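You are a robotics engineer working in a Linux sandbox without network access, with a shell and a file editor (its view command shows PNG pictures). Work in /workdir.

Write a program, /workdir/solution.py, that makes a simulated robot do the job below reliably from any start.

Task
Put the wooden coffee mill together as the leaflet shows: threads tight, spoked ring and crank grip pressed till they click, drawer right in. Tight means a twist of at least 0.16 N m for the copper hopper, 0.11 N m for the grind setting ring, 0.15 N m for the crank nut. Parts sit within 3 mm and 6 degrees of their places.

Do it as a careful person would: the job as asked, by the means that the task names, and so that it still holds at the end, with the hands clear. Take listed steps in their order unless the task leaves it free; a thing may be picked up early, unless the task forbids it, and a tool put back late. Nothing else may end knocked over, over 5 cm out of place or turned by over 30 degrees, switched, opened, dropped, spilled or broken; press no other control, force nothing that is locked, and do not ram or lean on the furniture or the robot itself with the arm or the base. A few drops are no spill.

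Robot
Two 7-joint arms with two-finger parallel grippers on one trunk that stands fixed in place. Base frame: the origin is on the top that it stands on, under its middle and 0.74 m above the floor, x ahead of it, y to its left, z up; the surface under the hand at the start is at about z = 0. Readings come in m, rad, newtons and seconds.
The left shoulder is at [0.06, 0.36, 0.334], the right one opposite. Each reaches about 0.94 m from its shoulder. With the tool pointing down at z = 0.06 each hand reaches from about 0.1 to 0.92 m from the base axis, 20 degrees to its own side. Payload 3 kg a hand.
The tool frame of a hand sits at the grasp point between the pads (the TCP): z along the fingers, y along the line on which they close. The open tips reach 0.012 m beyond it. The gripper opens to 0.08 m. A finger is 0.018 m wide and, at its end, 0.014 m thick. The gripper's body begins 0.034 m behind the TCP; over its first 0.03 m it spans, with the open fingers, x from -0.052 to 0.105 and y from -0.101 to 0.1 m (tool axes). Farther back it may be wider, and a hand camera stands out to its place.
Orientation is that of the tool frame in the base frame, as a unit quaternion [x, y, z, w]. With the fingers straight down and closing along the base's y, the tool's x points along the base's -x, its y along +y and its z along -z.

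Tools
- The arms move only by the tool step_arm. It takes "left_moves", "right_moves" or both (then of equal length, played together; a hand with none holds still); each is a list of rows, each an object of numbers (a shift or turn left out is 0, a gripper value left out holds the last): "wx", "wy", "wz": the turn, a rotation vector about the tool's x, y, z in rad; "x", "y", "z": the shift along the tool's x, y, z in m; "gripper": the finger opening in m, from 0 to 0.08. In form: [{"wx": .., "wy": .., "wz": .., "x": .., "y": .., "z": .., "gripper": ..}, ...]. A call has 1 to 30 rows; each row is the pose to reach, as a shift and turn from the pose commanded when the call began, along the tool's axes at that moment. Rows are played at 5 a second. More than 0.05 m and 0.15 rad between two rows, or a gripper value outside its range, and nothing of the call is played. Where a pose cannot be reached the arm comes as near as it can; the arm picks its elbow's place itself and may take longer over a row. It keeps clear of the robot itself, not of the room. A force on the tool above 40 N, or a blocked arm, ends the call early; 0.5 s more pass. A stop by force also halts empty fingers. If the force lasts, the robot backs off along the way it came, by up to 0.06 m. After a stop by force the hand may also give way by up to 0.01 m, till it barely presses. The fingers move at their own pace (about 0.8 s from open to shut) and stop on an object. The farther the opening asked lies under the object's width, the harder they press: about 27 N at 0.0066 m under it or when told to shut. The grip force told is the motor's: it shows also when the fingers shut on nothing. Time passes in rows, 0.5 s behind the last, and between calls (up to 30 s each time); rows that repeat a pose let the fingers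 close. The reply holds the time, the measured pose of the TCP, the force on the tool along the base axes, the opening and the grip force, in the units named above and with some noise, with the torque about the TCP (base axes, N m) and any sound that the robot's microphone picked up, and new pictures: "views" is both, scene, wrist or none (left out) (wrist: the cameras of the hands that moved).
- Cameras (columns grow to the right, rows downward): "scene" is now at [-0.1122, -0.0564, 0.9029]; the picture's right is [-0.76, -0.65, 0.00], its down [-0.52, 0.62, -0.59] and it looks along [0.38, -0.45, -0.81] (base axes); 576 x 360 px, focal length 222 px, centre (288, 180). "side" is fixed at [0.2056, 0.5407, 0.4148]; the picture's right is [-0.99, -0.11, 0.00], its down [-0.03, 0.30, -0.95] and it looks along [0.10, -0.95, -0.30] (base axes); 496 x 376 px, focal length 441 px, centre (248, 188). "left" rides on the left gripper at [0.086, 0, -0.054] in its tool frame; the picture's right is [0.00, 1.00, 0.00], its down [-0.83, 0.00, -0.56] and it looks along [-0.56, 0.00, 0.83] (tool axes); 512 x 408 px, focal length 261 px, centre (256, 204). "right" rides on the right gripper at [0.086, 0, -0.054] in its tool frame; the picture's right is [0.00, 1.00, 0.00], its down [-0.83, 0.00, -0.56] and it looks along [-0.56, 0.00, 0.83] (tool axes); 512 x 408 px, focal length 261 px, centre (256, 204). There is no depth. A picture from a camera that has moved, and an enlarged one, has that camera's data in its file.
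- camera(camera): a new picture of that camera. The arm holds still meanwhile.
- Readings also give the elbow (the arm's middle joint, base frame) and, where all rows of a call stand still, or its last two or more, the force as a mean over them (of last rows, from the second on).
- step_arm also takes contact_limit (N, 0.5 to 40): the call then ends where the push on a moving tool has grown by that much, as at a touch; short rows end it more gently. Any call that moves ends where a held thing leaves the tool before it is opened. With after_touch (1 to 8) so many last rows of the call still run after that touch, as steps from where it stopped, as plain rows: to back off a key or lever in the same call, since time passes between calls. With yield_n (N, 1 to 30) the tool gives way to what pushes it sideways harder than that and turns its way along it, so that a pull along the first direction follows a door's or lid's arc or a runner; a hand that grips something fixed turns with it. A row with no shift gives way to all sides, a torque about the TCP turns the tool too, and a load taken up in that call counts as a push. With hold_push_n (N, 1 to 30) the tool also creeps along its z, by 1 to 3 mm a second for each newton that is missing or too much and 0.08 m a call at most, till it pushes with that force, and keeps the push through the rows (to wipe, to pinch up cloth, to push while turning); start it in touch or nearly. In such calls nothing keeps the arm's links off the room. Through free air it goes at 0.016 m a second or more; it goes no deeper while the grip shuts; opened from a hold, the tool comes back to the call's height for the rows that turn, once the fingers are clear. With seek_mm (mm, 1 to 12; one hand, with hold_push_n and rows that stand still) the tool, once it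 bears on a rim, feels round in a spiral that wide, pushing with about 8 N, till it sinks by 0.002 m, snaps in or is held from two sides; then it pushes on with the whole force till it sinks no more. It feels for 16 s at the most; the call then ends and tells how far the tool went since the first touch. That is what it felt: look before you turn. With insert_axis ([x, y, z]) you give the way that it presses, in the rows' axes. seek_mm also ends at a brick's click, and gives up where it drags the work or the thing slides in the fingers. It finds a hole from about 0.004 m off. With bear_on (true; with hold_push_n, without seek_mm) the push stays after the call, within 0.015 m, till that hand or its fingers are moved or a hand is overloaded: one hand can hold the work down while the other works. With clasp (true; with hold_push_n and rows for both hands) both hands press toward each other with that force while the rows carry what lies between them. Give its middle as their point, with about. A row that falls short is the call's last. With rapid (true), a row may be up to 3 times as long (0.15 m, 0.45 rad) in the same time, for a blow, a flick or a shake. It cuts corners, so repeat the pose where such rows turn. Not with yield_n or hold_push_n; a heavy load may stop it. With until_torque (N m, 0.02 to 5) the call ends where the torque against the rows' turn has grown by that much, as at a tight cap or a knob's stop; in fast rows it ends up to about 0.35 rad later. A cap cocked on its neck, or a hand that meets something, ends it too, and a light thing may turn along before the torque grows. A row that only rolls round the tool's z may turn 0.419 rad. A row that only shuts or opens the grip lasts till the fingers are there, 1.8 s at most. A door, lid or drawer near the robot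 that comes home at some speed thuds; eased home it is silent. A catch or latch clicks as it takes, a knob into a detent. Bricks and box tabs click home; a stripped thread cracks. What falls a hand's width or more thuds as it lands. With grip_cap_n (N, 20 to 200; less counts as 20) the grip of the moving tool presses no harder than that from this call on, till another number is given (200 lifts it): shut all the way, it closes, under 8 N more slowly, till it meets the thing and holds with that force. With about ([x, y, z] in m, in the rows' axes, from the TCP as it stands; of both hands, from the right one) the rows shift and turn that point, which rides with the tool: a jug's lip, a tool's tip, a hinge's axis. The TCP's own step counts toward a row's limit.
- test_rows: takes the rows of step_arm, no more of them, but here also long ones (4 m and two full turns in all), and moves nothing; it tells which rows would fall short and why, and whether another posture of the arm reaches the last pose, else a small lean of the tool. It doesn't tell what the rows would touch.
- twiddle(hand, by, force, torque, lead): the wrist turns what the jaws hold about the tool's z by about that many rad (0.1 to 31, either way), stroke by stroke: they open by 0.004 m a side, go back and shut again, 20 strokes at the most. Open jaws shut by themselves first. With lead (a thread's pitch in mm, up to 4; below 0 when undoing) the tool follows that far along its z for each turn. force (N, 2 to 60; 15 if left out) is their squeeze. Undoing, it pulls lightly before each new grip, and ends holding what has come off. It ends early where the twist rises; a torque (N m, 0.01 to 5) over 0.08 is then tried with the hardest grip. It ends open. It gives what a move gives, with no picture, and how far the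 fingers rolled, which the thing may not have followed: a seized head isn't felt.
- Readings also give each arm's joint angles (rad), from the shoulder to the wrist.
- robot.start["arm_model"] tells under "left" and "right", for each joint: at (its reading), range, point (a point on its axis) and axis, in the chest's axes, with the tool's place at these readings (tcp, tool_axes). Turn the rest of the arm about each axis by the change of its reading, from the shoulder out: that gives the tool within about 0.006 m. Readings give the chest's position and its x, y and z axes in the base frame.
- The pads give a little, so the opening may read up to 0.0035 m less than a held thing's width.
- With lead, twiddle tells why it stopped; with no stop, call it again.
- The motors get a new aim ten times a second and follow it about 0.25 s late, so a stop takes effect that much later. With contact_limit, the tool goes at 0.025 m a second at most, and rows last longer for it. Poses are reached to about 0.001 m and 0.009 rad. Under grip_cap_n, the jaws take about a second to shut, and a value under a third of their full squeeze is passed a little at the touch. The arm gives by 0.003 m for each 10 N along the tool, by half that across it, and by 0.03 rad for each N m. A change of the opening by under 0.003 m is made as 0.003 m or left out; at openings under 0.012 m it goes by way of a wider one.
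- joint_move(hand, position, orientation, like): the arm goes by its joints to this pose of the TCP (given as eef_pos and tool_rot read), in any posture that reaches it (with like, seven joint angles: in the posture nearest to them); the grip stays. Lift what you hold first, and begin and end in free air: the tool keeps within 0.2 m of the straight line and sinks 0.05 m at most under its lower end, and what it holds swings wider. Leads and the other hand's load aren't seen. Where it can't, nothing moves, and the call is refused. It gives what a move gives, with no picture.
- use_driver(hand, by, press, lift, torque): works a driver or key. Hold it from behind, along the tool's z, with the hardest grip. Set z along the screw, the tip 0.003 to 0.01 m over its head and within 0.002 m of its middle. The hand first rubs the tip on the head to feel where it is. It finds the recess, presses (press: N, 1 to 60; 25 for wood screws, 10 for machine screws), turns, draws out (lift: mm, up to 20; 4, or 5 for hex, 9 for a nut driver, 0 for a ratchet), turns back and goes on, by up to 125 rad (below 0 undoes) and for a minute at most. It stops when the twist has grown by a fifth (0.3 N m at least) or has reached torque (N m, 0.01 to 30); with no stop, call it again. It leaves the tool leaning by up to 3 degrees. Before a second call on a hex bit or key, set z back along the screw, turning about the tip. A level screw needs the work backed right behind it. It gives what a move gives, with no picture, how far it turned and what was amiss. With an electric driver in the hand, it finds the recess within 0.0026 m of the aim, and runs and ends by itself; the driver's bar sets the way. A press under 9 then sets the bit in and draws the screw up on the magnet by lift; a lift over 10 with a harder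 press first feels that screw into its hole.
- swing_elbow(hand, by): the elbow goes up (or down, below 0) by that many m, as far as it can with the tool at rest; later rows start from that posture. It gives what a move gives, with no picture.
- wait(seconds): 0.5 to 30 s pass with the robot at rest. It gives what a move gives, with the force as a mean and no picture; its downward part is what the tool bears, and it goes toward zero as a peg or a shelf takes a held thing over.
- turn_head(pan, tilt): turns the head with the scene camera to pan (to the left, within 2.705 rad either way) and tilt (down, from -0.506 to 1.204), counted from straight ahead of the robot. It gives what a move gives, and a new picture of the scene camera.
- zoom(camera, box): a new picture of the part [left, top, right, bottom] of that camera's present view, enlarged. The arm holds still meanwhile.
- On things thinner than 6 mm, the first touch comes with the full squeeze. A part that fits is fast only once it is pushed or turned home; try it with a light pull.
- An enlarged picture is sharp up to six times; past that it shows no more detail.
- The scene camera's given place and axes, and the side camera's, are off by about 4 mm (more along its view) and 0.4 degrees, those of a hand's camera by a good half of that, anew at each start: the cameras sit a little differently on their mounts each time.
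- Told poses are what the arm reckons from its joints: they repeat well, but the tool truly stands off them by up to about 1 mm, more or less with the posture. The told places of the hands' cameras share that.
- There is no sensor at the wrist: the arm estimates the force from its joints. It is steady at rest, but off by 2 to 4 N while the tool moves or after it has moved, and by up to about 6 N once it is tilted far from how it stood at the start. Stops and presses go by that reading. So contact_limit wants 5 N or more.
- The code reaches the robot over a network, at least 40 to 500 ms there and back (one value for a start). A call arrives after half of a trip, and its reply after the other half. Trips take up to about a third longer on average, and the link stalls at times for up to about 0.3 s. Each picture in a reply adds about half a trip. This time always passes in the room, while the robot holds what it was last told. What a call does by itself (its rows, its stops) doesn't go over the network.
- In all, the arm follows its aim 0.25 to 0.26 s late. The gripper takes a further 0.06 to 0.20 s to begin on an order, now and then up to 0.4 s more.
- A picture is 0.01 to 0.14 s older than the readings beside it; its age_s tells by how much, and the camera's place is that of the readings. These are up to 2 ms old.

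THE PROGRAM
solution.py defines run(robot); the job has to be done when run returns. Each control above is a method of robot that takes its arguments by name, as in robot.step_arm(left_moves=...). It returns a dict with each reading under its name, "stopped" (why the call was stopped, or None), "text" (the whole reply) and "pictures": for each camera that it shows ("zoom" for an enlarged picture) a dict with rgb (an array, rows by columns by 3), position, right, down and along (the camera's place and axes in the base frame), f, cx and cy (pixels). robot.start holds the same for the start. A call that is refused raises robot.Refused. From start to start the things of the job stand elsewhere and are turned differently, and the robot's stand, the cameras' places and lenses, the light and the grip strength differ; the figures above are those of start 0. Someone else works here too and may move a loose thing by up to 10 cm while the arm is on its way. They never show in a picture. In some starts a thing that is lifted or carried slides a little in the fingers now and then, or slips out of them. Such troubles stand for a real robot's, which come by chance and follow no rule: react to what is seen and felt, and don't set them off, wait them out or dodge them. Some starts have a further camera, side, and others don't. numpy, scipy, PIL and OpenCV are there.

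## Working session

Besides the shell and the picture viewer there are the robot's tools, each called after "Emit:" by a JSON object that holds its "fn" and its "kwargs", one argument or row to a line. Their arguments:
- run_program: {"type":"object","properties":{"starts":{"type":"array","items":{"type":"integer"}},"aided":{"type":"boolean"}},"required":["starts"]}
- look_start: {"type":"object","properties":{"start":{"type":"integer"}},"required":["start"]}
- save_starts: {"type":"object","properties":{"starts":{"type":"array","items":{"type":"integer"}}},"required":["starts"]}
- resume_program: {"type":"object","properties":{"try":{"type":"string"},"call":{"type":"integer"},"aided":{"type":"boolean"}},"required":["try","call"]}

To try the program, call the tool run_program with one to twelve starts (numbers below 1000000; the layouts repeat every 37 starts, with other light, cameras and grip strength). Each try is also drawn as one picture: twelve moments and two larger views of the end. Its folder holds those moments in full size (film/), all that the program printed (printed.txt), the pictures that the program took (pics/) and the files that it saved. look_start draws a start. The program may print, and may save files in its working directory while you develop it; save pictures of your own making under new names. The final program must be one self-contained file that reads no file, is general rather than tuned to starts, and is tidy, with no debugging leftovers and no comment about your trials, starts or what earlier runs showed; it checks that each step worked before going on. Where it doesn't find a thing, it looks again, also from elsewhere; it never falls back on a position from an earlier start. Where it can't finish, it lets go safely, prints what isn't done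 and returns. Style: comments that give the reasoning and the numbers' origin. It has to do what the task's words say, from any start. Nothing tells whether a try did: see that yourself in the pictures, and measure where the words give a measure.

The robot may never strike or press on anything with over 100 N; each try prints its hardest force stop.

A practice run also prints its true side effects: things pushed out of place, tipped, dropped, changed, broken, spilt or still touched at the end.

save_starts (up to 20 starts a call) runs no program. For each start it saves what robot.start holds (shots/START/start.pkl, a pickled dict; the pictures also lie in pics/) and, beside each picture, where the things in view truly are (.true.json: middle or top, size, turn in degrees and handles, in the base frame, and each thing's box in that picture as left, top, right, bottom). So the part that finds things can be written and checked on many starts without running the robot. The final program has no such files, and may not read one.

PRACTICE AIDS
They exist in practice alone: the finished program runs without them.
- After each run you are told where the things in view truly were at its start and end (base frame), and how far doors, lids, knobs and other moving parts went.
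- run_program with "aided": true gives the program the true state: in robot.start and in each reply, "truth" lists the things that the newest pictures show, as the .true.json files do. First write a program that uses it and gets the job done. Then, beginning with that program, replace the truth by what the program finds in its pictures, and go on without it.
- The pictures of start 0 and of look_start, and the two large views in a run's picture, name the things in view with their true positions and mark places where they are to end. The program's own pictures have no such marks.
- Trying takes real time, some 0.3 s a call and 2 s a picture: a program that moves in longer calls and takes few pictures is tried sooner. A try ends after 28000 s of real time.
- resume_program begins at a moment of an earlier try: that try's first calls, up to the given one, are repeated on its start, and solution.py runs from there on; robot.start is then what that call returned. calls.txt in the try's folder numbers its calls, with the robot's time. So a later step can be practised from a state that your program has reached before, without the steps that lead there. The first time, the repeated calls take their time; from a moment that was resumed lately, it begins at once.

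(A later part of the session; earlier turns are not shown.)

```bash
cd /workdir; cat dev/src/00*.py dev/src/10_geom.py dev/src/15_solids.py dev/src/20_parts.py 2>/dev/null
```

```text
import copy
import itertools
import re
from types import SimpleNamespace

import cv2
import numpy as np
from scipy import ndimage
from scipy.optimize import least_squares
from scipy.spatial import cKDTree
from scipy.spatial.transform import Rotation

# --------------------------------------------------------------------------------------
# Geometry. A pose is a 4 x 4 matrix; lengths are in metres, angles in radians.
# --------------------------------------------------------------------------------------
MM = 0.001
DEG = np.pi / 180
UP = np.array([0.0, 0.0, 1.0])


class Trouble(Exception):
    """A step did not work out; the message says what was seen or felt."""


def turn(axis, angle):
    """Rotation matrices about coordinate axis 0, 1 or 2, for any array of angles."""
    angle = np.asarray(angle, float)
    i, j = (axis + 1) % 3, (axis + 2) % 3
    rot = np.zeros(angle.shape + (3, 3))
    rot[..., axis, axis] = 1
    rot[..., i, i] = rot[..., j, j] = np.cos(angle)
    rot[..., j, i] = np.sin(angle)
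    rot[..., i, j] = -np.sin(angle)
    return rot


def pose(place=(0, 0, 0), rot=np.eye(3)):
    matrix = np.eye(4)
    matrix[:3, :3], matrix[:3, 3] = rot, place
    return matrix


def upright(x, y, z=0.0, yaw=0.0):
    return pose((x, y, z), turn(2, yaw))


def inverse(frame):
    return pose(-frame[:3, :3].T @ frame[:3, 3], frame[:3, :3].T)


def carry(frame, points):
    """Points given in a frame, expressed in that frame's parent."""
    return np.asarray(points, float) @ frame[:3, :3].T + frame[:3, 3]


def shifted(frame, by):
    return pose(frame[:3, 3] + by, frame[:3, :3])


def swung(frame, centre, rotvec):
    """The frame after a turn about a point."""
    rot = Rotation.from_rotvec(rotvec).as_matrix()
    return pose(centre + rot @ (frame[:3, 3] - centre), rot @ frame[:3, :3])


def rotvec_of(rot):
    return Rotation.from_matrix(rot).as_rotvec()


def wrap(angle, period=2 * np.pi):
    return (angle + period / 2) % period - period / 2


def yaw_of(frame):
    return np.arctan2(frame[1, 0], frame[0, 0])


def tilt_of(frame):
    return np.arccos(np.clip(frame[2, 2], -1, 1))


def norm(vectors):
    return np.linalg.norm(vectors, axis=-1)


def unit(vectors):
    return vectors / np.maximum(norm(vectors), 1e-12)[..., None]


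def hand_rot(yaw, pitch=0.0):
    """Fingers down with the camera on the robot's side at yaw 0; pitch lifts the camera."""
    return turn(2, yaw) @ turn(1, pitch) @ np.diag([-1.0, 1.0, -1.0])


def between(start, end, step, step_angle):
    """Evenly spaced poses on the straight way from start (left out) to end."""
    shift = end[:3, 3] - start[:3, 3]
    spin = rotvec_of(end[:3, :3] @ start[:3, :3].T)
    count = max(1, int(np.ceil(max(norm(shift) / step, norm(spin) / step_angle) - 1e-6)))
    return [shifted(swung(start, start[:3, 3], spin * k / count), shift * k / count)
            for k in range(1, count + 1)]


def along(way, step, step_angle):
    """A list of poses with the gaps filled in."""
    return way[:1] + [frame for a, b in zip(way, way[1:]) for frame in between(a, b, step, step_angle)]


def swept(frames, balls):
    """Where balls (x, y, z, radius) come to be at each of these poses, as one array."""
    frames = np.asarray(frames)
    centres = balls[:, :3] @ np.swapaxes(frames[:, :3, :3], 1, 2) + frames[:, None, :3, 3]
    return np.c_[centres.reshape(-1, 3), np.tile(balls[:, 3], len(frames))]


class Blocks:
    """Obstacles: boxes whose upright edges may be rounded, which covers cylinders too."""

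    def __init__(self, blocks):
        """blocks: (pose of the middle, half sizes, rounding radius) each."""
        self.into = np.array([inverse(frame)[:3] for frame, _, _ in blocks])
        self.half = np.array([half for _, half, _ in blocks], float)
        self.round = np.array([radius for _, _, radius in blocks], float)

    def distances(self, points):
        """Distance from each point to each block."""
        points = np.asarray(points)
        local = points.reshape(-1, 3) @ self.into[:, :, :3].reshape(-1, 3).T
        out = np.maximum(abs(local.reshape(-1, len(self.half), 3) + self.into[:, :, 3]) - self.half, 0)
        side = np.maximum(np.hypot(out[..., 0], out[..., 1]) - self.round, 0)
        return np.hypot(side, out[..., 2]).reshape(points.shape[:-1] + (-1,))

    def distance(self, points):
        return self.distances(points).min(-1)


def box_block(frame, x, y, z):
    """The block that spans these ranges in a frame."""
    span = np.array([x, y, z], float)
    return frame @ pose(span.mean(1)), np.diff(span)[:, 0] / 2, 0.0


def round_block(frame, radius, z):
    return frame @ pose((0, 0, np.mean(z))), (0, 0, (z[1] - z[0]) / 2), radius


# --------------------------------------------------------------------------------------
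# Shapes. A part is a few turned solids and bricks; from them come the edges that a camera
# should see and what they hide.
# --------------------------------------------------------------------------------------
class Lathe:
    """A turned solid, from its half section: (radius, height) in mm, anticlockwise."""
    AROUND = np.linspace(0, 2 * np.pi, 40, endpoint=False)

    def __init__(self, section, frame=np.eye(4), colour=None):
        self.frame, self.colour = frame, colour
        self.start = np.array(section, float) * MM
        self.run = np.roll(self.start, -1, 0) - self.start
        self.normal = unit(self.run[:, ::-1] * (1, -1))
        before = np.roll(self.normal, 1, 0)
        # A bend of under 35 degrees stands for a smooth curve and draws no line.
        self.sharp = ((before * self.normal).sum(1) < np.cos(35 * DEG)) & (self.start[:, 0] > 0)
        self.outward = unit(before + self.normal)

    @staticmethod
    def spun(section, angles):
        """Section points (n, 2) turned to angles (n, m) or (m,)."""
        radius, height = section[:, :1], section[:, 1:]
        return np.stack(np.broadcast_arrays(radius * np.cos(angles), radius * np.sin(angles), height), -1)

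    def edges(self, eye):
        """Points on rims and outlines, the edge's direction there, and the way out of the solid."""
        rims = self.spun(self.start[self.sharp], self.AROUND)
        parts = [(rims, np.cross(UP, rims), self.spun(self.outward[self.sharp], self.AROUND))]
        # An outline runs where the line of sight grazes the surface.
        counts = np.where(abs(self.normal[:, 0]) > 0.05, np.clip(norm(self.run) / 0.002, 1, 16), 0)
        side = np.repeat(np.arange(len(counts)), counts.astype(int))
        share = np.concatenate([(np.arange(n) + 0.5) / max(n, 1) for n in counts.astype(int)])
        on, normal = self.start[side] + share[:, None] * self.run[side], self.normal[side]
        cosine = (on[:, 0] - normal[:, 1] * (eye[2] - on[:, 1]) / normal[:, 0]) / np.hypot(*eye[:2])
        real = (abs(cosine) < 1) & (on[:, 0] > 0)
        angles = np.arctan2(eye[1], eye[0]) + np.arccos(cosine[real])[:, None] * (1, -1)
        points, normals = self.spun(on[real], angles), self.spun(normal[real], angles)
        parts.append((points, np.cross(normals, points - eye), normals))
        return [np.vstack([part[k].reshape(-1, 3) for part in parts]) for k in range(3)]

    def hits(self, eye, rays):
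        """For each ray, the share of its length at which it first meets the solid."""
        a, b = self.normal.T
        offset = (self.normal * self.start).sum(1) - b * eye[2]
        flat, rise = rays[:, :2], rays[:, 2:]
        square = a ** 2 * (flat ** 2).sum(1)[:, None] - (b * rise) ** 2
        linear = a ** 2 * (flat @ eye[:2])[:, None] + offset * b * rise
        root = np.sqrt(np.maximum(linear ** 2 - square * (a ** 2 * (eye[:2] @ eye[:2]) - offset ** 2), 0))
        share = (-linear + np.array([root, -root])) / np.where(square == 0, 1e-20, square)
        radius = np.hypot(eye[0] + share * rays[:, :1], eye[1] + share * rays[:, 1:2]) - self.start[:, 0]
        height = eye[2] + share * rise - self.start[:, 1]
        on_side = (radius * self.run[:, 0] + height * self.run[:, 1]) / (self.run ** 2).sum(1)
        real = (abs(radius * a + height * b) < 1e-6) & (on_side >= 0) & (on_side <= 1) & (share > 0)
        return np.where(real, share, np.inf).min((0, 2))

    def skin(self):
        """Points all over the surface."""
        return self.spun(self.start + self.run / 2, self.AROUND[::2]).reshape(-1, 3)

    def reach(self, direction):
        """How far the solid extends in a direction."""
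        return (self.start @ (norm(direction[:2]), direction[2])).max()


class Brick:
    """A box that spans these x, y and z ranges (mm)."""

    def __init__(self, x, y, z, colour=None):
        span = np.array([x, y, z], float) * MM
        self.frame, self.colour = pose(span.mean(1)), colour
        self.half = np.diff(span)[:, 0] / 2

    def edges(self, eye):
        points, directions, outward = [], [], []
        for axis, signs in itertools.product(range(3), itertools.product((-1, 1), repeat=2)):
            count = int(np.clip(self.half[axis] / 0.001, 2, 22))
            corner = np.tile(np.insert(np.array(signs, float), axis, 0), (count, 1))
            outward.append(unit(corner))
            corner[:, axis] = (2 * np.arange(count) + 1) / count - 1
            points.append(corner * self.half)
            directions.append(np.tile(np.eye(3)[axis], (count, 1)))
        return np.vstack(points), np.vstack(directions), np.vstack(outward)

    def hits(self, eye, rays):
        shares = (np.array([-self.half, self.half])[:, None] - eye) / np.where(rays == 0, 1e-20, rays)
        enter, leave = shares.min(0).max(1), shares.max(0).min(1)
        return np.where((enter < leave) & (leave > 0), np.maximum(enter, 0), np.inf)

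    def skin(self):
        grid = np.array(list(itertools.product((-1, -0.6, -0.2, 0.2, 0.6, 1), repeat=3)))
        return grid[(abs(grid) == 1).sum(1) == 1] * self.half

    def reach(self, direction):
        return self.half @ abs(direction)


class Wire:
    """Straight edges, each given by its two ends (mm); they hide nothing."""

    def __init__(self, ends):
        self.frame, self.colour = np.eye(4), None
        start, end = np.array(ends, float).transpose(1, 0, 2) * MM
        self.points = np.linspace(start, end, 14).reshape(-1, 3)
        self.directions = np.tile(end - start, (14, 1))

    def edges(self, eye):
        return self.points, self.directions, 0 * self.points

    def hits(self, eye, rays):
        return np.full(len(rays), np.inf)

    def skin(self):
        return self.points


def hidden(eye, points, solids):
    """Which points lie behind one of the (solid, pose of its part) pairs."""
    behind = np.zeros(len(points), bool)
    for solid, frame in solids:
        into = inverse(frame @ solid.frame)
        behind |= solid.hits(carry(into, eye), (points - eye) @ into[:3, :3].T) < 0.999
    return behind



class Model:
    """The shape of a part. Its origin is under its middle as it stands upright."""

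    def __init__(self, name, solids, bulk=None, round_=True):
        self.name, self.solids, self.round = name, solids, round_
        self.skin = np.vstack([carry(solid.frame, solid.skin()) for solid in solids])
        self.low, self.high = self.skin.min(0), self.skin.max(0)
        self.middle, self.size = (self.low + self.high) / 2, norm(self.high - self.low)
        self.radius, self.height = norm(self.skin[:, :2]).max(), self.high[2]
        if round_:
            self.middle[:2] = 0
            self.size = np.hypot(2 * self.radius, self.height)
        # As an obstacle it is a few blocks, as a load a few balls.
        self.bulk = bulk or [round_block(np.eye(4), self.radius, (0, self.height))]
        cells = np.unique(np.round(self.skin / 0.025), axis=0, return_inverse=True)[1].ravel()
        groups = [self.skin[cells == k] for k in range(cells.max() + 1)]
        self.balls = np.array([[*g.mean(0), norm(g - g.mean(0)).max() + MM] for g in groups])

    def resting(self, rot):
        """The pose in which the part, turned like this, has its middle over the origin and touches the table."""
        depth = max(solid.reach(solid.frame[:3, :3].T @ -rot[2]) - rot[2] @ solid.frame[:3, 3]
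                    for solid in self.solids)
        return pose(np.r_[-(rot @ self.middle)[:2], depth], rot)


def joined(name, members):
    """One model made of (model, pose) members."""
    solids = []
    for model, frame in members:
        for solid in map(copy.copy, model.solids):
            solid.frame = frame @ solid.frame
            solids.append(solid)
    return Model(name, solids, round_=False)


def box(x, y, z):
    return box_block(np.eye(4), *np.array([x, y, z]) * MM)


def drum(radius, z, x=0):
    return round_block(pose((x * MM, 0, 0)), radius * MM, np.array(z) * MM)


def tube(inner, outer, low, high, chamfer=0.7):
    c = chamfer
    return [(inner + c, low), (outer - c, low), (outer, low + c), (outer, high - c),
            (outer - c, high), (inner + c, high), (inner, high - c), (inner, low + c)]


def lid(inner, outer, high, chamfer=0.7):
    """The chamfered top of a section, from the outside in."""
    return tube(inner, outer, 0, high, chamfer)[3:7]


def pin(radius, low, high, chamfer=0.7):
    return [(radius, low), (radius, high - chamfer), (radius - chamfer, high), (0, high)]


# Colours as the cameras show them beside a table of TABLE_COLOUR.
TABLE_COLOUR = (200, 160, 108)
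BLACK, GREY, STEEL, CREAM = (58, 50, 46), (88, 76, 66), (172, 148, 122), (205, 182, 148)
WALNUT, ROSEWOOD, BEECH = (120, 74, 38), (88, 52, 36), (170, 118, 64)
COPPER, BRASS, GREEN = (186, 92, 40), (196, 136, 44), (40, 112, 56)

# All sizes in mm, measured by laying these shapes on enlarged pictures of the parts.
# The mill opens to its -y. The drawer's knob is at its -y, the crank's hub is its origin.
MILL = Model("mill body", [
    Brick((-64.8, 64.8), (-64.8, 64.8), (0, 9.7), BLACK), Brick((-52, 52), (-52, 52), (63.5, 70), GREY),
    Brick((-52, -38.2), (-52, 52), (10, 63.5), WALNUT), Brick((38.2, 52), (-52, 52), (10, 63.5), WALNUT),
    Brick((-38.2, 38.2), (-52, 52), (48, 63.5), WALNUT), Brick((-38.2, 38.2), (40, 52), (10, 48), WALNUT),
    Lathe([(21.4, 70), (25.6, 70)] + lid(21.4, 25.6, 80, 1), colour=BRASS),
    Lathe([(0, 70), (4.5, 70), (0, 70.05)], colour=BLACK)]
    + [Lathe([(0, 70), (3.3, 70), (2.3, 71.4), (0, 72)], pose((x, y, 0)), BRASS)
       for x, y in itertools.product((-0.0433, 0.0433), repeat=2)],
    [box((-65, 65), (-65, 65), (0, 10)), box((-52, 52), (-52, 52), (0, 70)), drum(25.6, (0, 80))], False)
DRAWER = Model("drawer", [
    Brick((-37, 37), (-32, 56.5), (0, 4), BEECH), Brick((-37, -33.3), (-32, 56.5), (0, 34.7), BEECH),
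    Brick((33.3, 37), (-32, 56.5), (0, 34.7), BEECH), Brick((-37, 37), (52.8, 56.5), (0, 34.7), BEECH),
    Brick((-37, 37), (-32, -28.3), (0, 34.7), BEECH), Brick((-44, 44), (-37.7, -32), (0, 44), ROSEWOOD),
    Lathe([(0, 0), (4, 0), (4, 8.2), (9, 11.8), (9, 15.5), (5, 18.9), (0, 19.5)],
          pose((0, -0.0377, 0.019), turn(0, np.pi / 2)), BRASS)],
    [box((-37, 37), (-32, 57), (0, 35)), box((-44, 44), (-38, -32), (0, 44)),
     box((-9, 9), (-57, -38), (10, 28))], False)
BURR = Model("ring burr", [Lathe(tube(15, 21, 0, 20, 1), colour=GREY)])
SHAFT = Model("burr shaft", [
    Lathe([(0, 0), (3.3, 0), (4, 0.7), (4, 14), (13.8, 14), (13.8, 17.7), (6.6, 33.8), (0, 33.8)], colour=GREY),
    Lathe([(0, 33.8), (4, 33.8), (4, 103.5), (0, 103.5)], colour=STEEL),
    Lathe([(0, 112.5)] + pin(2.45, 112.5, 125, 0.9), colour=STEEL)],
    [drum(14, (0, 34)), drum(4, (0, 125))])
SQUARE = Model("shaft's square", [Brick((-2.65, 2.65), (-2.65, 2.65), (103.5, 112.5), STEEL)], round_=False)
HOLDER = Model("shaft holder", [      # its origin is under the hole for the shaft
    Brick((-30, 100), (-28, 28), (0, 16.2), BEECH),
    Lathe([(0, 16.2)] + pin(3.7, 16.2, 28, 0.3), pose((0.07, 0, 0)), BEECH)],
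    [box((-30, 100), (-28, 28), (0, 16)), drum(4, (0, 28), 70)], False)
HOPPER = Model("copper hopper", [
    Lathe([(26, 0), (29.6, 0)] + lid(26, 29.6, 55) + [(26, 29), (18, 21.5), (18, 20.5), (26, 20.5)],
          colour=COPPER)])
SPOKED = Model("spoked ring", [
    Lathe([(22.1, 0), (25.6, 0), (25.6, 5), (28.9, 5), (29.6, 5.7)] + lid(22.1, 29.6, 12), colour=BLACK),
    Lathe(tube(7.3, 11.6, 3, 20), colour=BLACK)], [drum(29.6, (0, 12)), drum(11.6, (0, 20))])
BUSH = Model("bronze bush", [
    Lathe([(4.3, 0), (6.3, 0), (6.9, 0.6), (6.9, 15.2), (9.3, 15.2), (10, 15.9)] + lid(4.3, 10, 23),
          colour=COPPER)])
SETTING = Model("grind setting ring", [
    Lathe([(12, 0), (19.9, 0), (19.9, 15.5), (18.9, 16.2), (19.4, 16.8)] + lid(4.4, 19.4, 20)
          + [(4.4, 16), (12, 16)], colour=GREEN)])
SPACER = Model("crank spacer", [Lathe(tube(4.4, 10, 0, 9), colour=CREAM)])
CRANK_LENGTH = 0.072
CRANK = Model("crank", [
    Brick((-9, -3.25), (-9, 9), (0, 10), STEEL), Brick((3.25, 9), (-9, 9), (0, 10), STEEL),
    Brick((-3.25, 3.25), (-9, -3.25), (0, 10), STEEL), Brick((-3.25, 3.25), (3.25, 9), (0, 10), STEEL),
    Brick((9, 66), (-6.7, 6.7), (1.2, 8.7), STEEL),
    Lathe([(0, 0), (9, 0), (9, 10)] + pin(3.5, 10, 23), pose((CRANK_LENGTH, 0, 0)), STEEL)],
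    [box((-9, 81), (-9, 9), (0, 10)), drum(3.5, (0, 23), 72)], False)
NUT = Model("crank nut", [
    Lathe([(2.5, 0), (6.1, 0), (6.1, 4), (12.2, 4), (12.2, 13.5), (11.5, 14), (8.6, 14), (7.8, 15.6),
           (6.4, 16.9), (4.6, 17.8), (2.4, 18.3), (0, 18.5), (0, 12), (2.5, 12)], colour=BRASS)])
GRIP = Model("crank grip", [
    Lathe([(3.9, 0), (11.3, 0), (12, 0.7), (12, 14.6), (11.6, 15.2), (14.4, 22.3), (14.3, 26.5), (11.6, 32.8),
           (9, 34.9), (4.5, 36.7), (0, 37.1), (0, 13), (3.9, 13)], colour=ROSEWOOD)])


class Thing:
    """A part, and where it is believed to be (None: not known)."""

    def __init__(self, model, frame=None):
        self.model, self.frame = model, frame
        self.hint = None        # where it was when it got lost

    def lose(self, place):
        self.frame, self.hint = None, place

    @property
    def middle(self):
        return carry(self.frame, self.model.middle)

    @property
    def blocks(self):
        return [(self.frame @ middle, half, radius) for middle, half, radius in self.model.bulk]

    @property
    def lies(self):
        return tilt_of(self.frame) > 0.5

    def __str__(self):
        return self.model.name
```

```bash
cd /workdir; cat dev/src/30_arm.py
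```

```text
# --------------------------------------------------------------------------------------
# The arms. The controller knows nothing of the room, and a wall stands beside the right
# arm, so every move is first played through on a model made of balls.
# --------------------------------------------------------------------------------------
# Points on the seven joint axes and the TCP with all joints at zero, from the shoulder:
# robot.start["arm_model"] turned back to zero. Joints 1, 3, 5, 7 turn about z, the rest
# about y; the left arm counts its z joints the other way round.
JOINT_POINTS = np.array([[0, 0, 0], [0, 0, 0], [0, 0, .316], [.0825, 0, .316], [0, 0, .7],
                         [0, 0, .7], [-.088, 0, .807], [-.088, 0, .907]])


def both_sides(balls):
    """The balls (x, y, z, radius, ...) and their mirror images in y."""
    return balls + [(x, -y, *rest) for x, y, *rest in balls if y]


# (x, y, z, radius, joint that carries it), in the same zero posture.
LINK_BALLS = np.array(both_sides([
    (0, .065, 0, .065, 0), (0, 0, .09, .068, 1), (0, 0, .16, .064, 1), (0, 0, .23, .064, 2),
    (.045, .03, .28, .06, 2), (.0825, .052, .316, .062, 2), (.04, .03, .365, .06, 3),
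    (0, 0, .41, .062, 3), (0, 0, .47, .06, 4), (0, .04, .53, .052, 4), (0, .07, .59, .044, 4),
    (0, .075, .645, .044, 4), (0, .072, .7, .058, 4), (0, 0, .7, .058, 5),
    (-.045, .03, .7, .052, 5), (-.088, .02, .675, .054, 5), (-.088, 0, .725, .05, 5)]))
UPPER_ARM = LINK_BALLS[:, 4] < 2
# The gripper in its tool frame, outlined in side views: flange, body, a box on its -x
# side, and the camera on its stalk.
HAND_BALLS = np.array(both_sides(
    [(0, 0, -.135, .048), (0, .065, -.118, .032), (0, .085, -.095, .022)]
    + [(0, y, -.054, .021) for y in np.linspace(0, .084, 8)]
    + [(0, y, -.08, .03) for y in np.linspace(0, .075, 4)]
    + [(-.037, .008, -.056, .019), (-.037, .008, -.074, .019), (.045, 0, -.092, .01),
       (.063, 0, -.083, .01), (.094, .005, -.067, .021)]))
# A finger, with y counted from its pad's face.
FINGER_BALLS = np.array([(x, .007, z, .0068) for x in (-.0035, .0035) for z in (.0055, -.003)]
                        + [(0, .014, -.014, .01), (0, .017, -.026, .011)])
FINGER_TIP = 0.012
OPEN = 0.08

ROW_SHIFT, ROW_TURN, MAX_ROWS = 0.04, 0.13, 30   # a little under what step_arm allows
JOINT_MARGIN = 0.06      # nearer to a limit the controller starts to swing the elbow out
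# One arm waits with its hand high in front of its shoulder while the other works.
REST = np.array([0, -0.9, 0, 2.2, 0, 1.3, 0])
TRAVEL_GAP = 0.02        # room kept round arm and load on the way
TRAVEL_FLOOR = 0.06      # loose parts may have been moved; the tallest is 55 mm
LOAD_CEILING = 0.33      # no part has to be carried higher to get over the shaft


class Arm:
    def __init__(self, cell, side):
        self.cell, self.side = cell, side
        model = cell.robot.start["arm_model"][side]
        self.shoulder = np.array(model["point"][0]) + cell.robot.start["chest position"]
        self.sign = np.where(np.arange(7) % 2, 1, np.sign(model["axis"][0][2]))
        self.low, self.high = np.array(model["range"]).T
        self.command = self.tool
        self.load = None          # the Thing in the fingers
        self.in_hand = None       # its pose in the tool frame
        self.hold = None          # how it was taken
        self.random = np.random.default_rng(0)

    # ---- readings ----
    def reading(self, name):
        return np.array(self.cell.reply[f"{self.side}_{name}"])

    @property
    def joints(self):
        return self.reading("joint angles")

    @property
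    def tool(self):
        return pose(self.reading("eef_pos"), Rotation.from_quat(self.reading("tool_rot")).as_matrix())

    @property
    def width(self):
        return float(self.reading("width"))

    @property
    def other(self):
        return next(arm for arm in self.cell.arms if arm is not self)

    # ---- kinematics ----
    def frames(self, joints):
        """Rotations and places of the seven joints and the tool, for an array of postures."""
        angles = np.asarray(joints) * self.sign
        rot, place = np.eye(3), np.broadcast_to(self.shoulder, angles.shape[:-1] + (3,))
        rots, places = [], []
        for k in range(7):
            rot = rot @ turn(1 if k % 2 else 2, angles[..., k])
            rots.append(rot)
            places.append(place)
            place = place + rot @ (JOINT_POINTS[k + 1] - JOINT_POINTS[k])
        return np.stack(rots + [rot], -3), np.stack(places + [place], -2)

    def tool_at(self, joints):
        rots, places = self.frames(joints)
        return pose(places[7], rots[7])

    def slack(self, joints):
        """How far the joint nearest to a limit is from it."""
        return np.minimum(joints - self.low, self.high - joints).min(-1)

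    def postures(self, tool, count=120):
        """All postures that reach a pose, sampled along the last joint (closed form)."""
        q7 = np.linspace(self.low[6], self.high[6], count) * self.sign[6]
        rot6 = tool[:3, :3] @ turn(2, -q7)
        wrist = tool[:3, 3] - self.shoulder - rot6 @ (JOINT_POINTS[7] - JOINT_POINTS[5])
        upper, fore = JOINT_POINTS[3], JOINT_POINTS[5] - JOINT_POINTS[3]
        bend = (norm(wrist) ** 2 - upper @ upper - fore @ fore) / (2 * norm(upper) * norm(fore))
        q7, rot6, wrist, bend = (a[abs(bend) < 1] for a in (q7, rot6, wrist, bend))
        q4 = np.arccos(bend) + np.arctan2(upper[0], upper[2]) - np.arctan2(fore[0], fore[2])
        # The line from shoulder to wrist, as forearm and wrist see it, gives joints 5 and 6.
        seen4 = turn(1, -q4) @ upper + fore
        seen6 = np.einsum("nji,nj->ni", rot6, wrist)
        ratio = seen4[:, 2] / np.hypot(seen6[:, 0], seen6[:, 2])
        found = []
        for flip6, flip2 in itertools.product((1, -1), repeat=2):
            q6 = flip6 * np.arccos(np.clip(ratio, -1, 1)) - np.arctan2(seen6[:, 0], seen6[:, 2])
            seen5 = np.einsum("nij,nj->ni", turn(1, q6), seen6)
            q5 = np.arctan2(seen4[:, 1], seen4[:, 0]) - np.arctan2(seen5[:, 1], seen5[:, 0])
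            rot3 = rot6 @ turn(1, -q6) @ turn(2, -q5) @ turn(1, -q4)
            q1 = np.arctan2(flip2 * rot3[:, 1, 2], flip2 * rot3[:, 0, 2])
            q2 = flip2 * np.arccos(np.clip(rot3[:, 2, 2], -1, 1))
            q3 = np.arctan2(flip2 * rot3[:, 2, 1], -flip2 * rot3[:, 2, 0])
            middle6 = (self.low[5] + self.high[5]) / 2
            joints = np.c_[q1, q2, q3, q4, wrap(q5), wrap(q6 - middle6) + middle6, q7]
            found.append((joints * self.sign)[abs(ratio) < 1])
        joints = np.vstack(found)
        return joints[self.slack(joints) > JOINT_MARGIN]

    def follow(self, joints, tools):
        """The postures that step_arm goes through: it takes the smallest joint steps.

        Works on several first postures at once. Gives (poses, postures, 7), and for each
        first posture whether the way stays reachable and off the joint limits."""
        joints, way = np.atleast_2d(joints), []
        good = np.ones(len(joints), bool)
        for tool in tools:
            before = joints
            for _ in range(2):
                rots, places = self.frames(joints)
                axes = np.where((np.arange(7) % 2)[:, None], rots[:, :7, :, 1], rots[:, :7, :, 2])
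                jacobian = np.concatenate([np.cross(axes, places[:, 7:] - places[:, :7]), axes], 2)
                jacobian *= self.sign[:, None]
                spin = np.cross(rots[:, 7], tool[:3, :3], axisa=1, axisb=0).sum(1) / 2
                error = np.c_[tool[:3, 3] - places[:, 7], spin]
                gram = jacobian.transpose(0, 2, 1) @ jacobian + 1e-5 * np.eye(6)
                joints = joints + (jacobian @ np.linalg.solve(gram, error[..., None]))[..., 0]
            good &= (norm(error) < 0.004) & (abs(joints - before).max(1) < 0.25)
            good &= self.slack(joints) > JOINT_MARGIN / 2
            way.append(joints)
        return np.array(way), good

    # ---- room ----
    def hand_balls(self, opening, loaded=True):
        fingers = FINGER_BALLS + (0, opening / 2, 0, 0)
        balls = [HAND_BALLS, fingers, fingers * (1, -1, 1, 1)]
        if loaded and self.load is not None:
            own = self.load.model.balls
            balls.append(np.c_[carry(self.in_hand, own[:, :3]), own[:, 3]])
        return np.vstack(balls)

    def balls(self, joints, hand):
        """Centres of the link balls and of the hand's balls for an array of postures."""
        rots, places = self.frames(joints)
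        owner = LINK_BALLS[:, 4].astype(int)
        links = places[..., owner, :] + np.einsum("...nij,nj->...ni", rots[..., owner, :, :],
                                                  LINK_BALLS[:, :3] - JOINT_POINTS[owner])
        return links, places[..., 7:, :] + hand[:, :3] @ np.swapaxes(rots[..., 7, :, :], -1, -2)

    def link_gap(self, joints, blocks, other_joints):
        """Room between the links and the obstacles, and between the hand and the robot."""
        hand = self.hand_balls(OPEN)
        links, tips = self.balls(joints, hand)
        radii = LINK_BALLS[:, 3]
        gap = (blocks.distance(links[..., ~UPPER_ARM, :]) - radii[~UPPER_ARM]).min(-1)
        far_hand = self.other.hand_balls(OPEN)
        pairs = [(tips, hand[:, 3], links[..., UPPER_ARM, :], radii[UPPER_ARM]),
                 (np.concatenate([links, tips], -2), np.r_[radii, hand[:, 3]],
                  np.vstack(self.other.balls(other_joints, far_hand)), np.r_[radii, far_hand[:, 3]])]
        for mine, my_radii, theirs, their_radii in pairs:
            square = ((mine ** 2).sum(-1)[..., :, None] + (theirs ** 2).sum(-1)[..., None, :]
                      - 2 * mine @ np.swapaxes(theirs, -1, -2))
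            apart = np.sqrt(np.maximum(square, 0)) - my_radii[:, None] - their_radii
            gap = np.minimum(gap, apart.min((-1, -2)))
        return gap

    def travel_gaps(self, joints, blocks):
        """Room round the links, round the hand, above the height of loose parts, and under a load's ceiling."""
        hand = self.hand_balls(self.width)
        tips = self.balls(joints, hand)[1]
        return np.stack([self.link_gap(joints, blocks, self.other.joints),
                         (blocks.distance(tips) - hand[:, 3]).min(-1),
                         (tips[..., 2] - hand[:, 3]).min(-1) - TRAVEL_FLOOR + TRAVEL_GAP,
                         (LOAD_CEILING if self.load else 2) - tips[..., -1, 2] + TRAVEL_GAP], -1)

    # ---- straight moves ----
    def play(self, tools, opening=None, **options):
        """Plays poses as step_arm rows; opening is one value or one for each pose."""
        rows = []
        for tool, gap in zip(tools, np.broadcast_to(opening, len(tools))):
            step = inverse(self.command) @ tool
            values = np.r_[step[:3, 3], rotvec_of(step[:3, :3])].round(6)
            rows.append(dict(zip(("x", "y", "z", "wx", "wy", "wz"), values.tolist())))
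            if gap is not None:
                rows[-1]["gripper"] = float(np.clip(gap, 0, OPEN))
        reply = self.cell.call("step_arm", **{f"{self.side}_moves": rows}, **options)
        self.expect(tools[-1], reply["stopped"])
        return reply

    def expect(self, command, stopped=False):
        """Keeps track of the commanded pose, from which rows count.

        Each move lands up to half a millimetre off at random; counting from the reading
        instead would add the last move's error to the next."""
        error = inverse(command) @ self.tool
        self.command = command.copy()
        if stopped or norm(error[:3, 3]) > 4 * MM:
            self.command[:3, 3] = self.tool[:3, 3]
        if norm(rotvec_of(error[:3, :3])) > 0.02:
            self.command[:3, :3] = self.tool[:3, :3]
        if self.load and (self.width < self.hold.width - 5 * MM or "left the tool" in self.cell.reply["text"]):
            thing, self.load = self.load, None
            thing.lose(self.tool[:3, 3])
            raise Trouble(f"the {thing} slipped out of the fingers")

    def line(self, tool, step=ROW_SHIFT, opening=None, **options):
        """Goes straight to a pose; tells whether it got there without a stop."""
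        tools = between(self.command, tool, step, ROW_TURN)
        return not any(self.play(tools[k:k + MAX_ROWS], opening, **options)["stopped"]
                       for k in range(0, len(tools), MAX_ROWS))

    def rise(self, height, step=ROW_SHIFT):
        return self.line(shifted(self.command, height * UP), step)

    def fingers(self, opening, **options):
        return self.play([self.command], opening, **options)

    def putting(self, point, place):
        """The command that brings a point of the load to a place without turning the tool.

        The tool's turn is a little off, too, but stays as it is while none is asked for."""
        return pose(place - self.tool[:3, :3] @ carry(self.in_hand, point), self.command[:3, :3])

    # ---- travel ----
    def route(self, goal, blocks):
        """Postures between which straight joint moves keep clear, or None."""
        start = self.joints
        ends = np.array([start, goal])
        end_gaps = self.travel_gaps(ends, blocks) - 0.002

        def free_part(a, b):
            way = np.linspace(a, b, int(abs(b - a).max() / 0.04) + 2)
            # A move may begin or end nearer to things than it should pass them.
            wanted = (end_gaps + 0.03 * norm(way[:, None] - ends)[..., None]).min(1)
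            short = self.travel_gaps(way, blocks) < np.minimum(wanted, TRAVEL_GAP)
            blocked = np.flatnonzero(short.any(1))
            return (True, b) if not len(blocked) else (False, way[max(blocked[0] - 3, 0)])

        def raised(joints):
            tool = self.tool_at(joints)
            for height in (0.05, 0.1, 0.16):
                way, good = self.follow(joints, between(tool, shifted(tool, height * UP), 0.02, 1))
                if good[0]:
                    yield [way[-1, 0]]

        def tool_path(way):
            places = self.frames(np.linspace(way[:-1], way[1:], 8))[1][..., 7, :]
            return norm(np.diff(places, axis=0)).sum()

        # Mostly the straight way will do, or one that begins or ends with a lift.
        simple = [[start] + first + last + [goal]
                  for first, last in itertools.product([[], *raised(start)], [[], *raised(goal)])]
        for way in sorted(simple, key=tool_path):
            if all(free_part(a, b)[0] for a, b in zip(way, way[1:])):
                return way[1:]
        found = list(filter(None, (self.grown_route(start, goal, free_part) for _ in range(3))))
        return min(found, key=tool_path)[1:] if found else None

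    def grown_route(self, start, goal, free_part):
        """Grows random trees of free moves from both ends till they meet."""
        trees = [[(start, None)], [(goal, None)]]
        for attempt in range(600):
            spread = 0.3 + attempt / 300
            aim = start + (goal - start) * self.random.random() + self.random.normal(0, spread, 7)
            aim = np.clip(aim, self.low + 0.16, self.high - 0.16)
            tips = {}
            for k in (attempt % 2, 1 - attempt % 2):
                near = min(trees[k], key=lambda node: norm(node[0] - aim))
                met, aim = free_part(near[0], aim)
                tips[k] = (aim, near)
                if norm(aim - near[0]) > 0.1:
                    trees[k].append(tips[k])
            if met:
                break
        else:
            return None
        halves = [[], []]
        for k, node in tips.items():
            while node:
                halves[k].append(node[0])
                node = node[1]
        way = halves[0][::-1] + halves[1][1:]
        for _ in range(40):      # cut corners
            if len(way) > 2:
                k = self.random.integers(1, len(way) - 1)
                nearer = (way[k - 1] + way[k + 1]) / 2
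                nearer = nearer + (way[k] - nearer) * self.random.uniform(0.3, 0.9)
                if free_part(way[k - 1], way[k + 1])[0]:
                    del way[k]
                elif free_part(way[k - 1], nearer)[0] and free_part(nearer, way[k + 1])[0]:
                    way[k] = nearer
        return way

    def joint_line(self, goal):
        """A straight move in the joints, in pieces that joint_move takes as they are."""
        start = self.joints
        places = self.frames(np.linspace(start, goal, 15))[1][:, 7]
        bulge = norm(places - np.linspace(places[0], places[-1], 15)).max()
        if bulge > 0.12 or places[:, 2].min() < min(places[0, 2], places[-1, 2]) - 0.03:
            return self.joint_line((start + goal) / 2) and self.joint_line(goal)
        tool = self.tool_at(goal)
        try:
            reply = self.cell.call("joint_move", hand=self.side, position=tool[:3, 3].tolist(),
                                   orientation=Rotation.from_matrix(tool[:3, :3]).as_quat().tolist(),
                                   like=goal.tolist())
        except self.cell.robot.Refused:
            if abs(goal - start).max() > 0.3:
                return self.joint_line((start + goal) / 2) and self.joint_line(goal)
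            # Over so short a way the elbow stays near its planned place with rows as well.
            return self.line(tool) and norm(self.tool[:3, 3] - tool[:3, 3]) < 4 * MM
        self.expect(tool, reply["stopped"])
        return not reply["stopped"]

    def travel(self, goal):
        """Goes to a posture through free air."""
        way = self.route(goal, self.cell.blocks())
        if way is None:
            raise Trouble(f"no free way for the {self.side} arm")
        for joints in way:
            if not self.joint_line(joints):
                raise Trouble(f"the {self.side} arm was stopped on its way")

    def park(self):
        if abs(self.joints - REST).max() > 0.1:
            self.travel(REST)

    def strain(self, joints):
        """A cost for postures: near a limit, twisted, or with the elbow hanging out."""
        near_limit = np.maximum(0.3 - np.minimum(joints - self.low, self.high - joints), 0)
        elbow = self.frames(joints)[1][..., 3, 2]
        return (8 * (near_limit ** 2).sum(-1) / 0.3 + 0.25 * abs(joints[..., [0, 2, 4]]).sum(-1)
                + 6 * np.maximum(0.52 - elbow, 0))

    def best_posture(self, tools, blocks, other_joints=REST):
        """The cheapest posture at the first pose from which step_arm can go through the rest.

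        Gives (cost, posture), or None."""
        # The last pose is mostly the hardest to reach, so the search runs backwards from it.
        joints = self.postures(tools[-1])
        if len(joints):
            joints = joints[self.link_gap(joints, blocks, other_joints) > TRAVEL_GAP / 2]
        if not len(joints):
            return None
        joints = joints[np.argsort(self.strain(joints))][:60]
        joints = joints[::1 + len(joints) // 16]
        way, good = self.follow(joints, along(tools[::-1], 0.015, 0.1))
        if not good.any():
            return None
        way = way[:, good]
        gap = self.link_gap(way[::-3], blocks, other_joints).min(0)
        cost = (self.strain(way).max(0) + 0.25 * norm(way[-1] - self.joints)
                + 30 * np.maximum(0.04 - gap, 0))
        cost[gap < TRAVEL_GAP / 2] = np.inf
        best = np.argmin(cost)
        return (cost[best], way[-1, best]) if np.isfinite(cost[best]) else None
```

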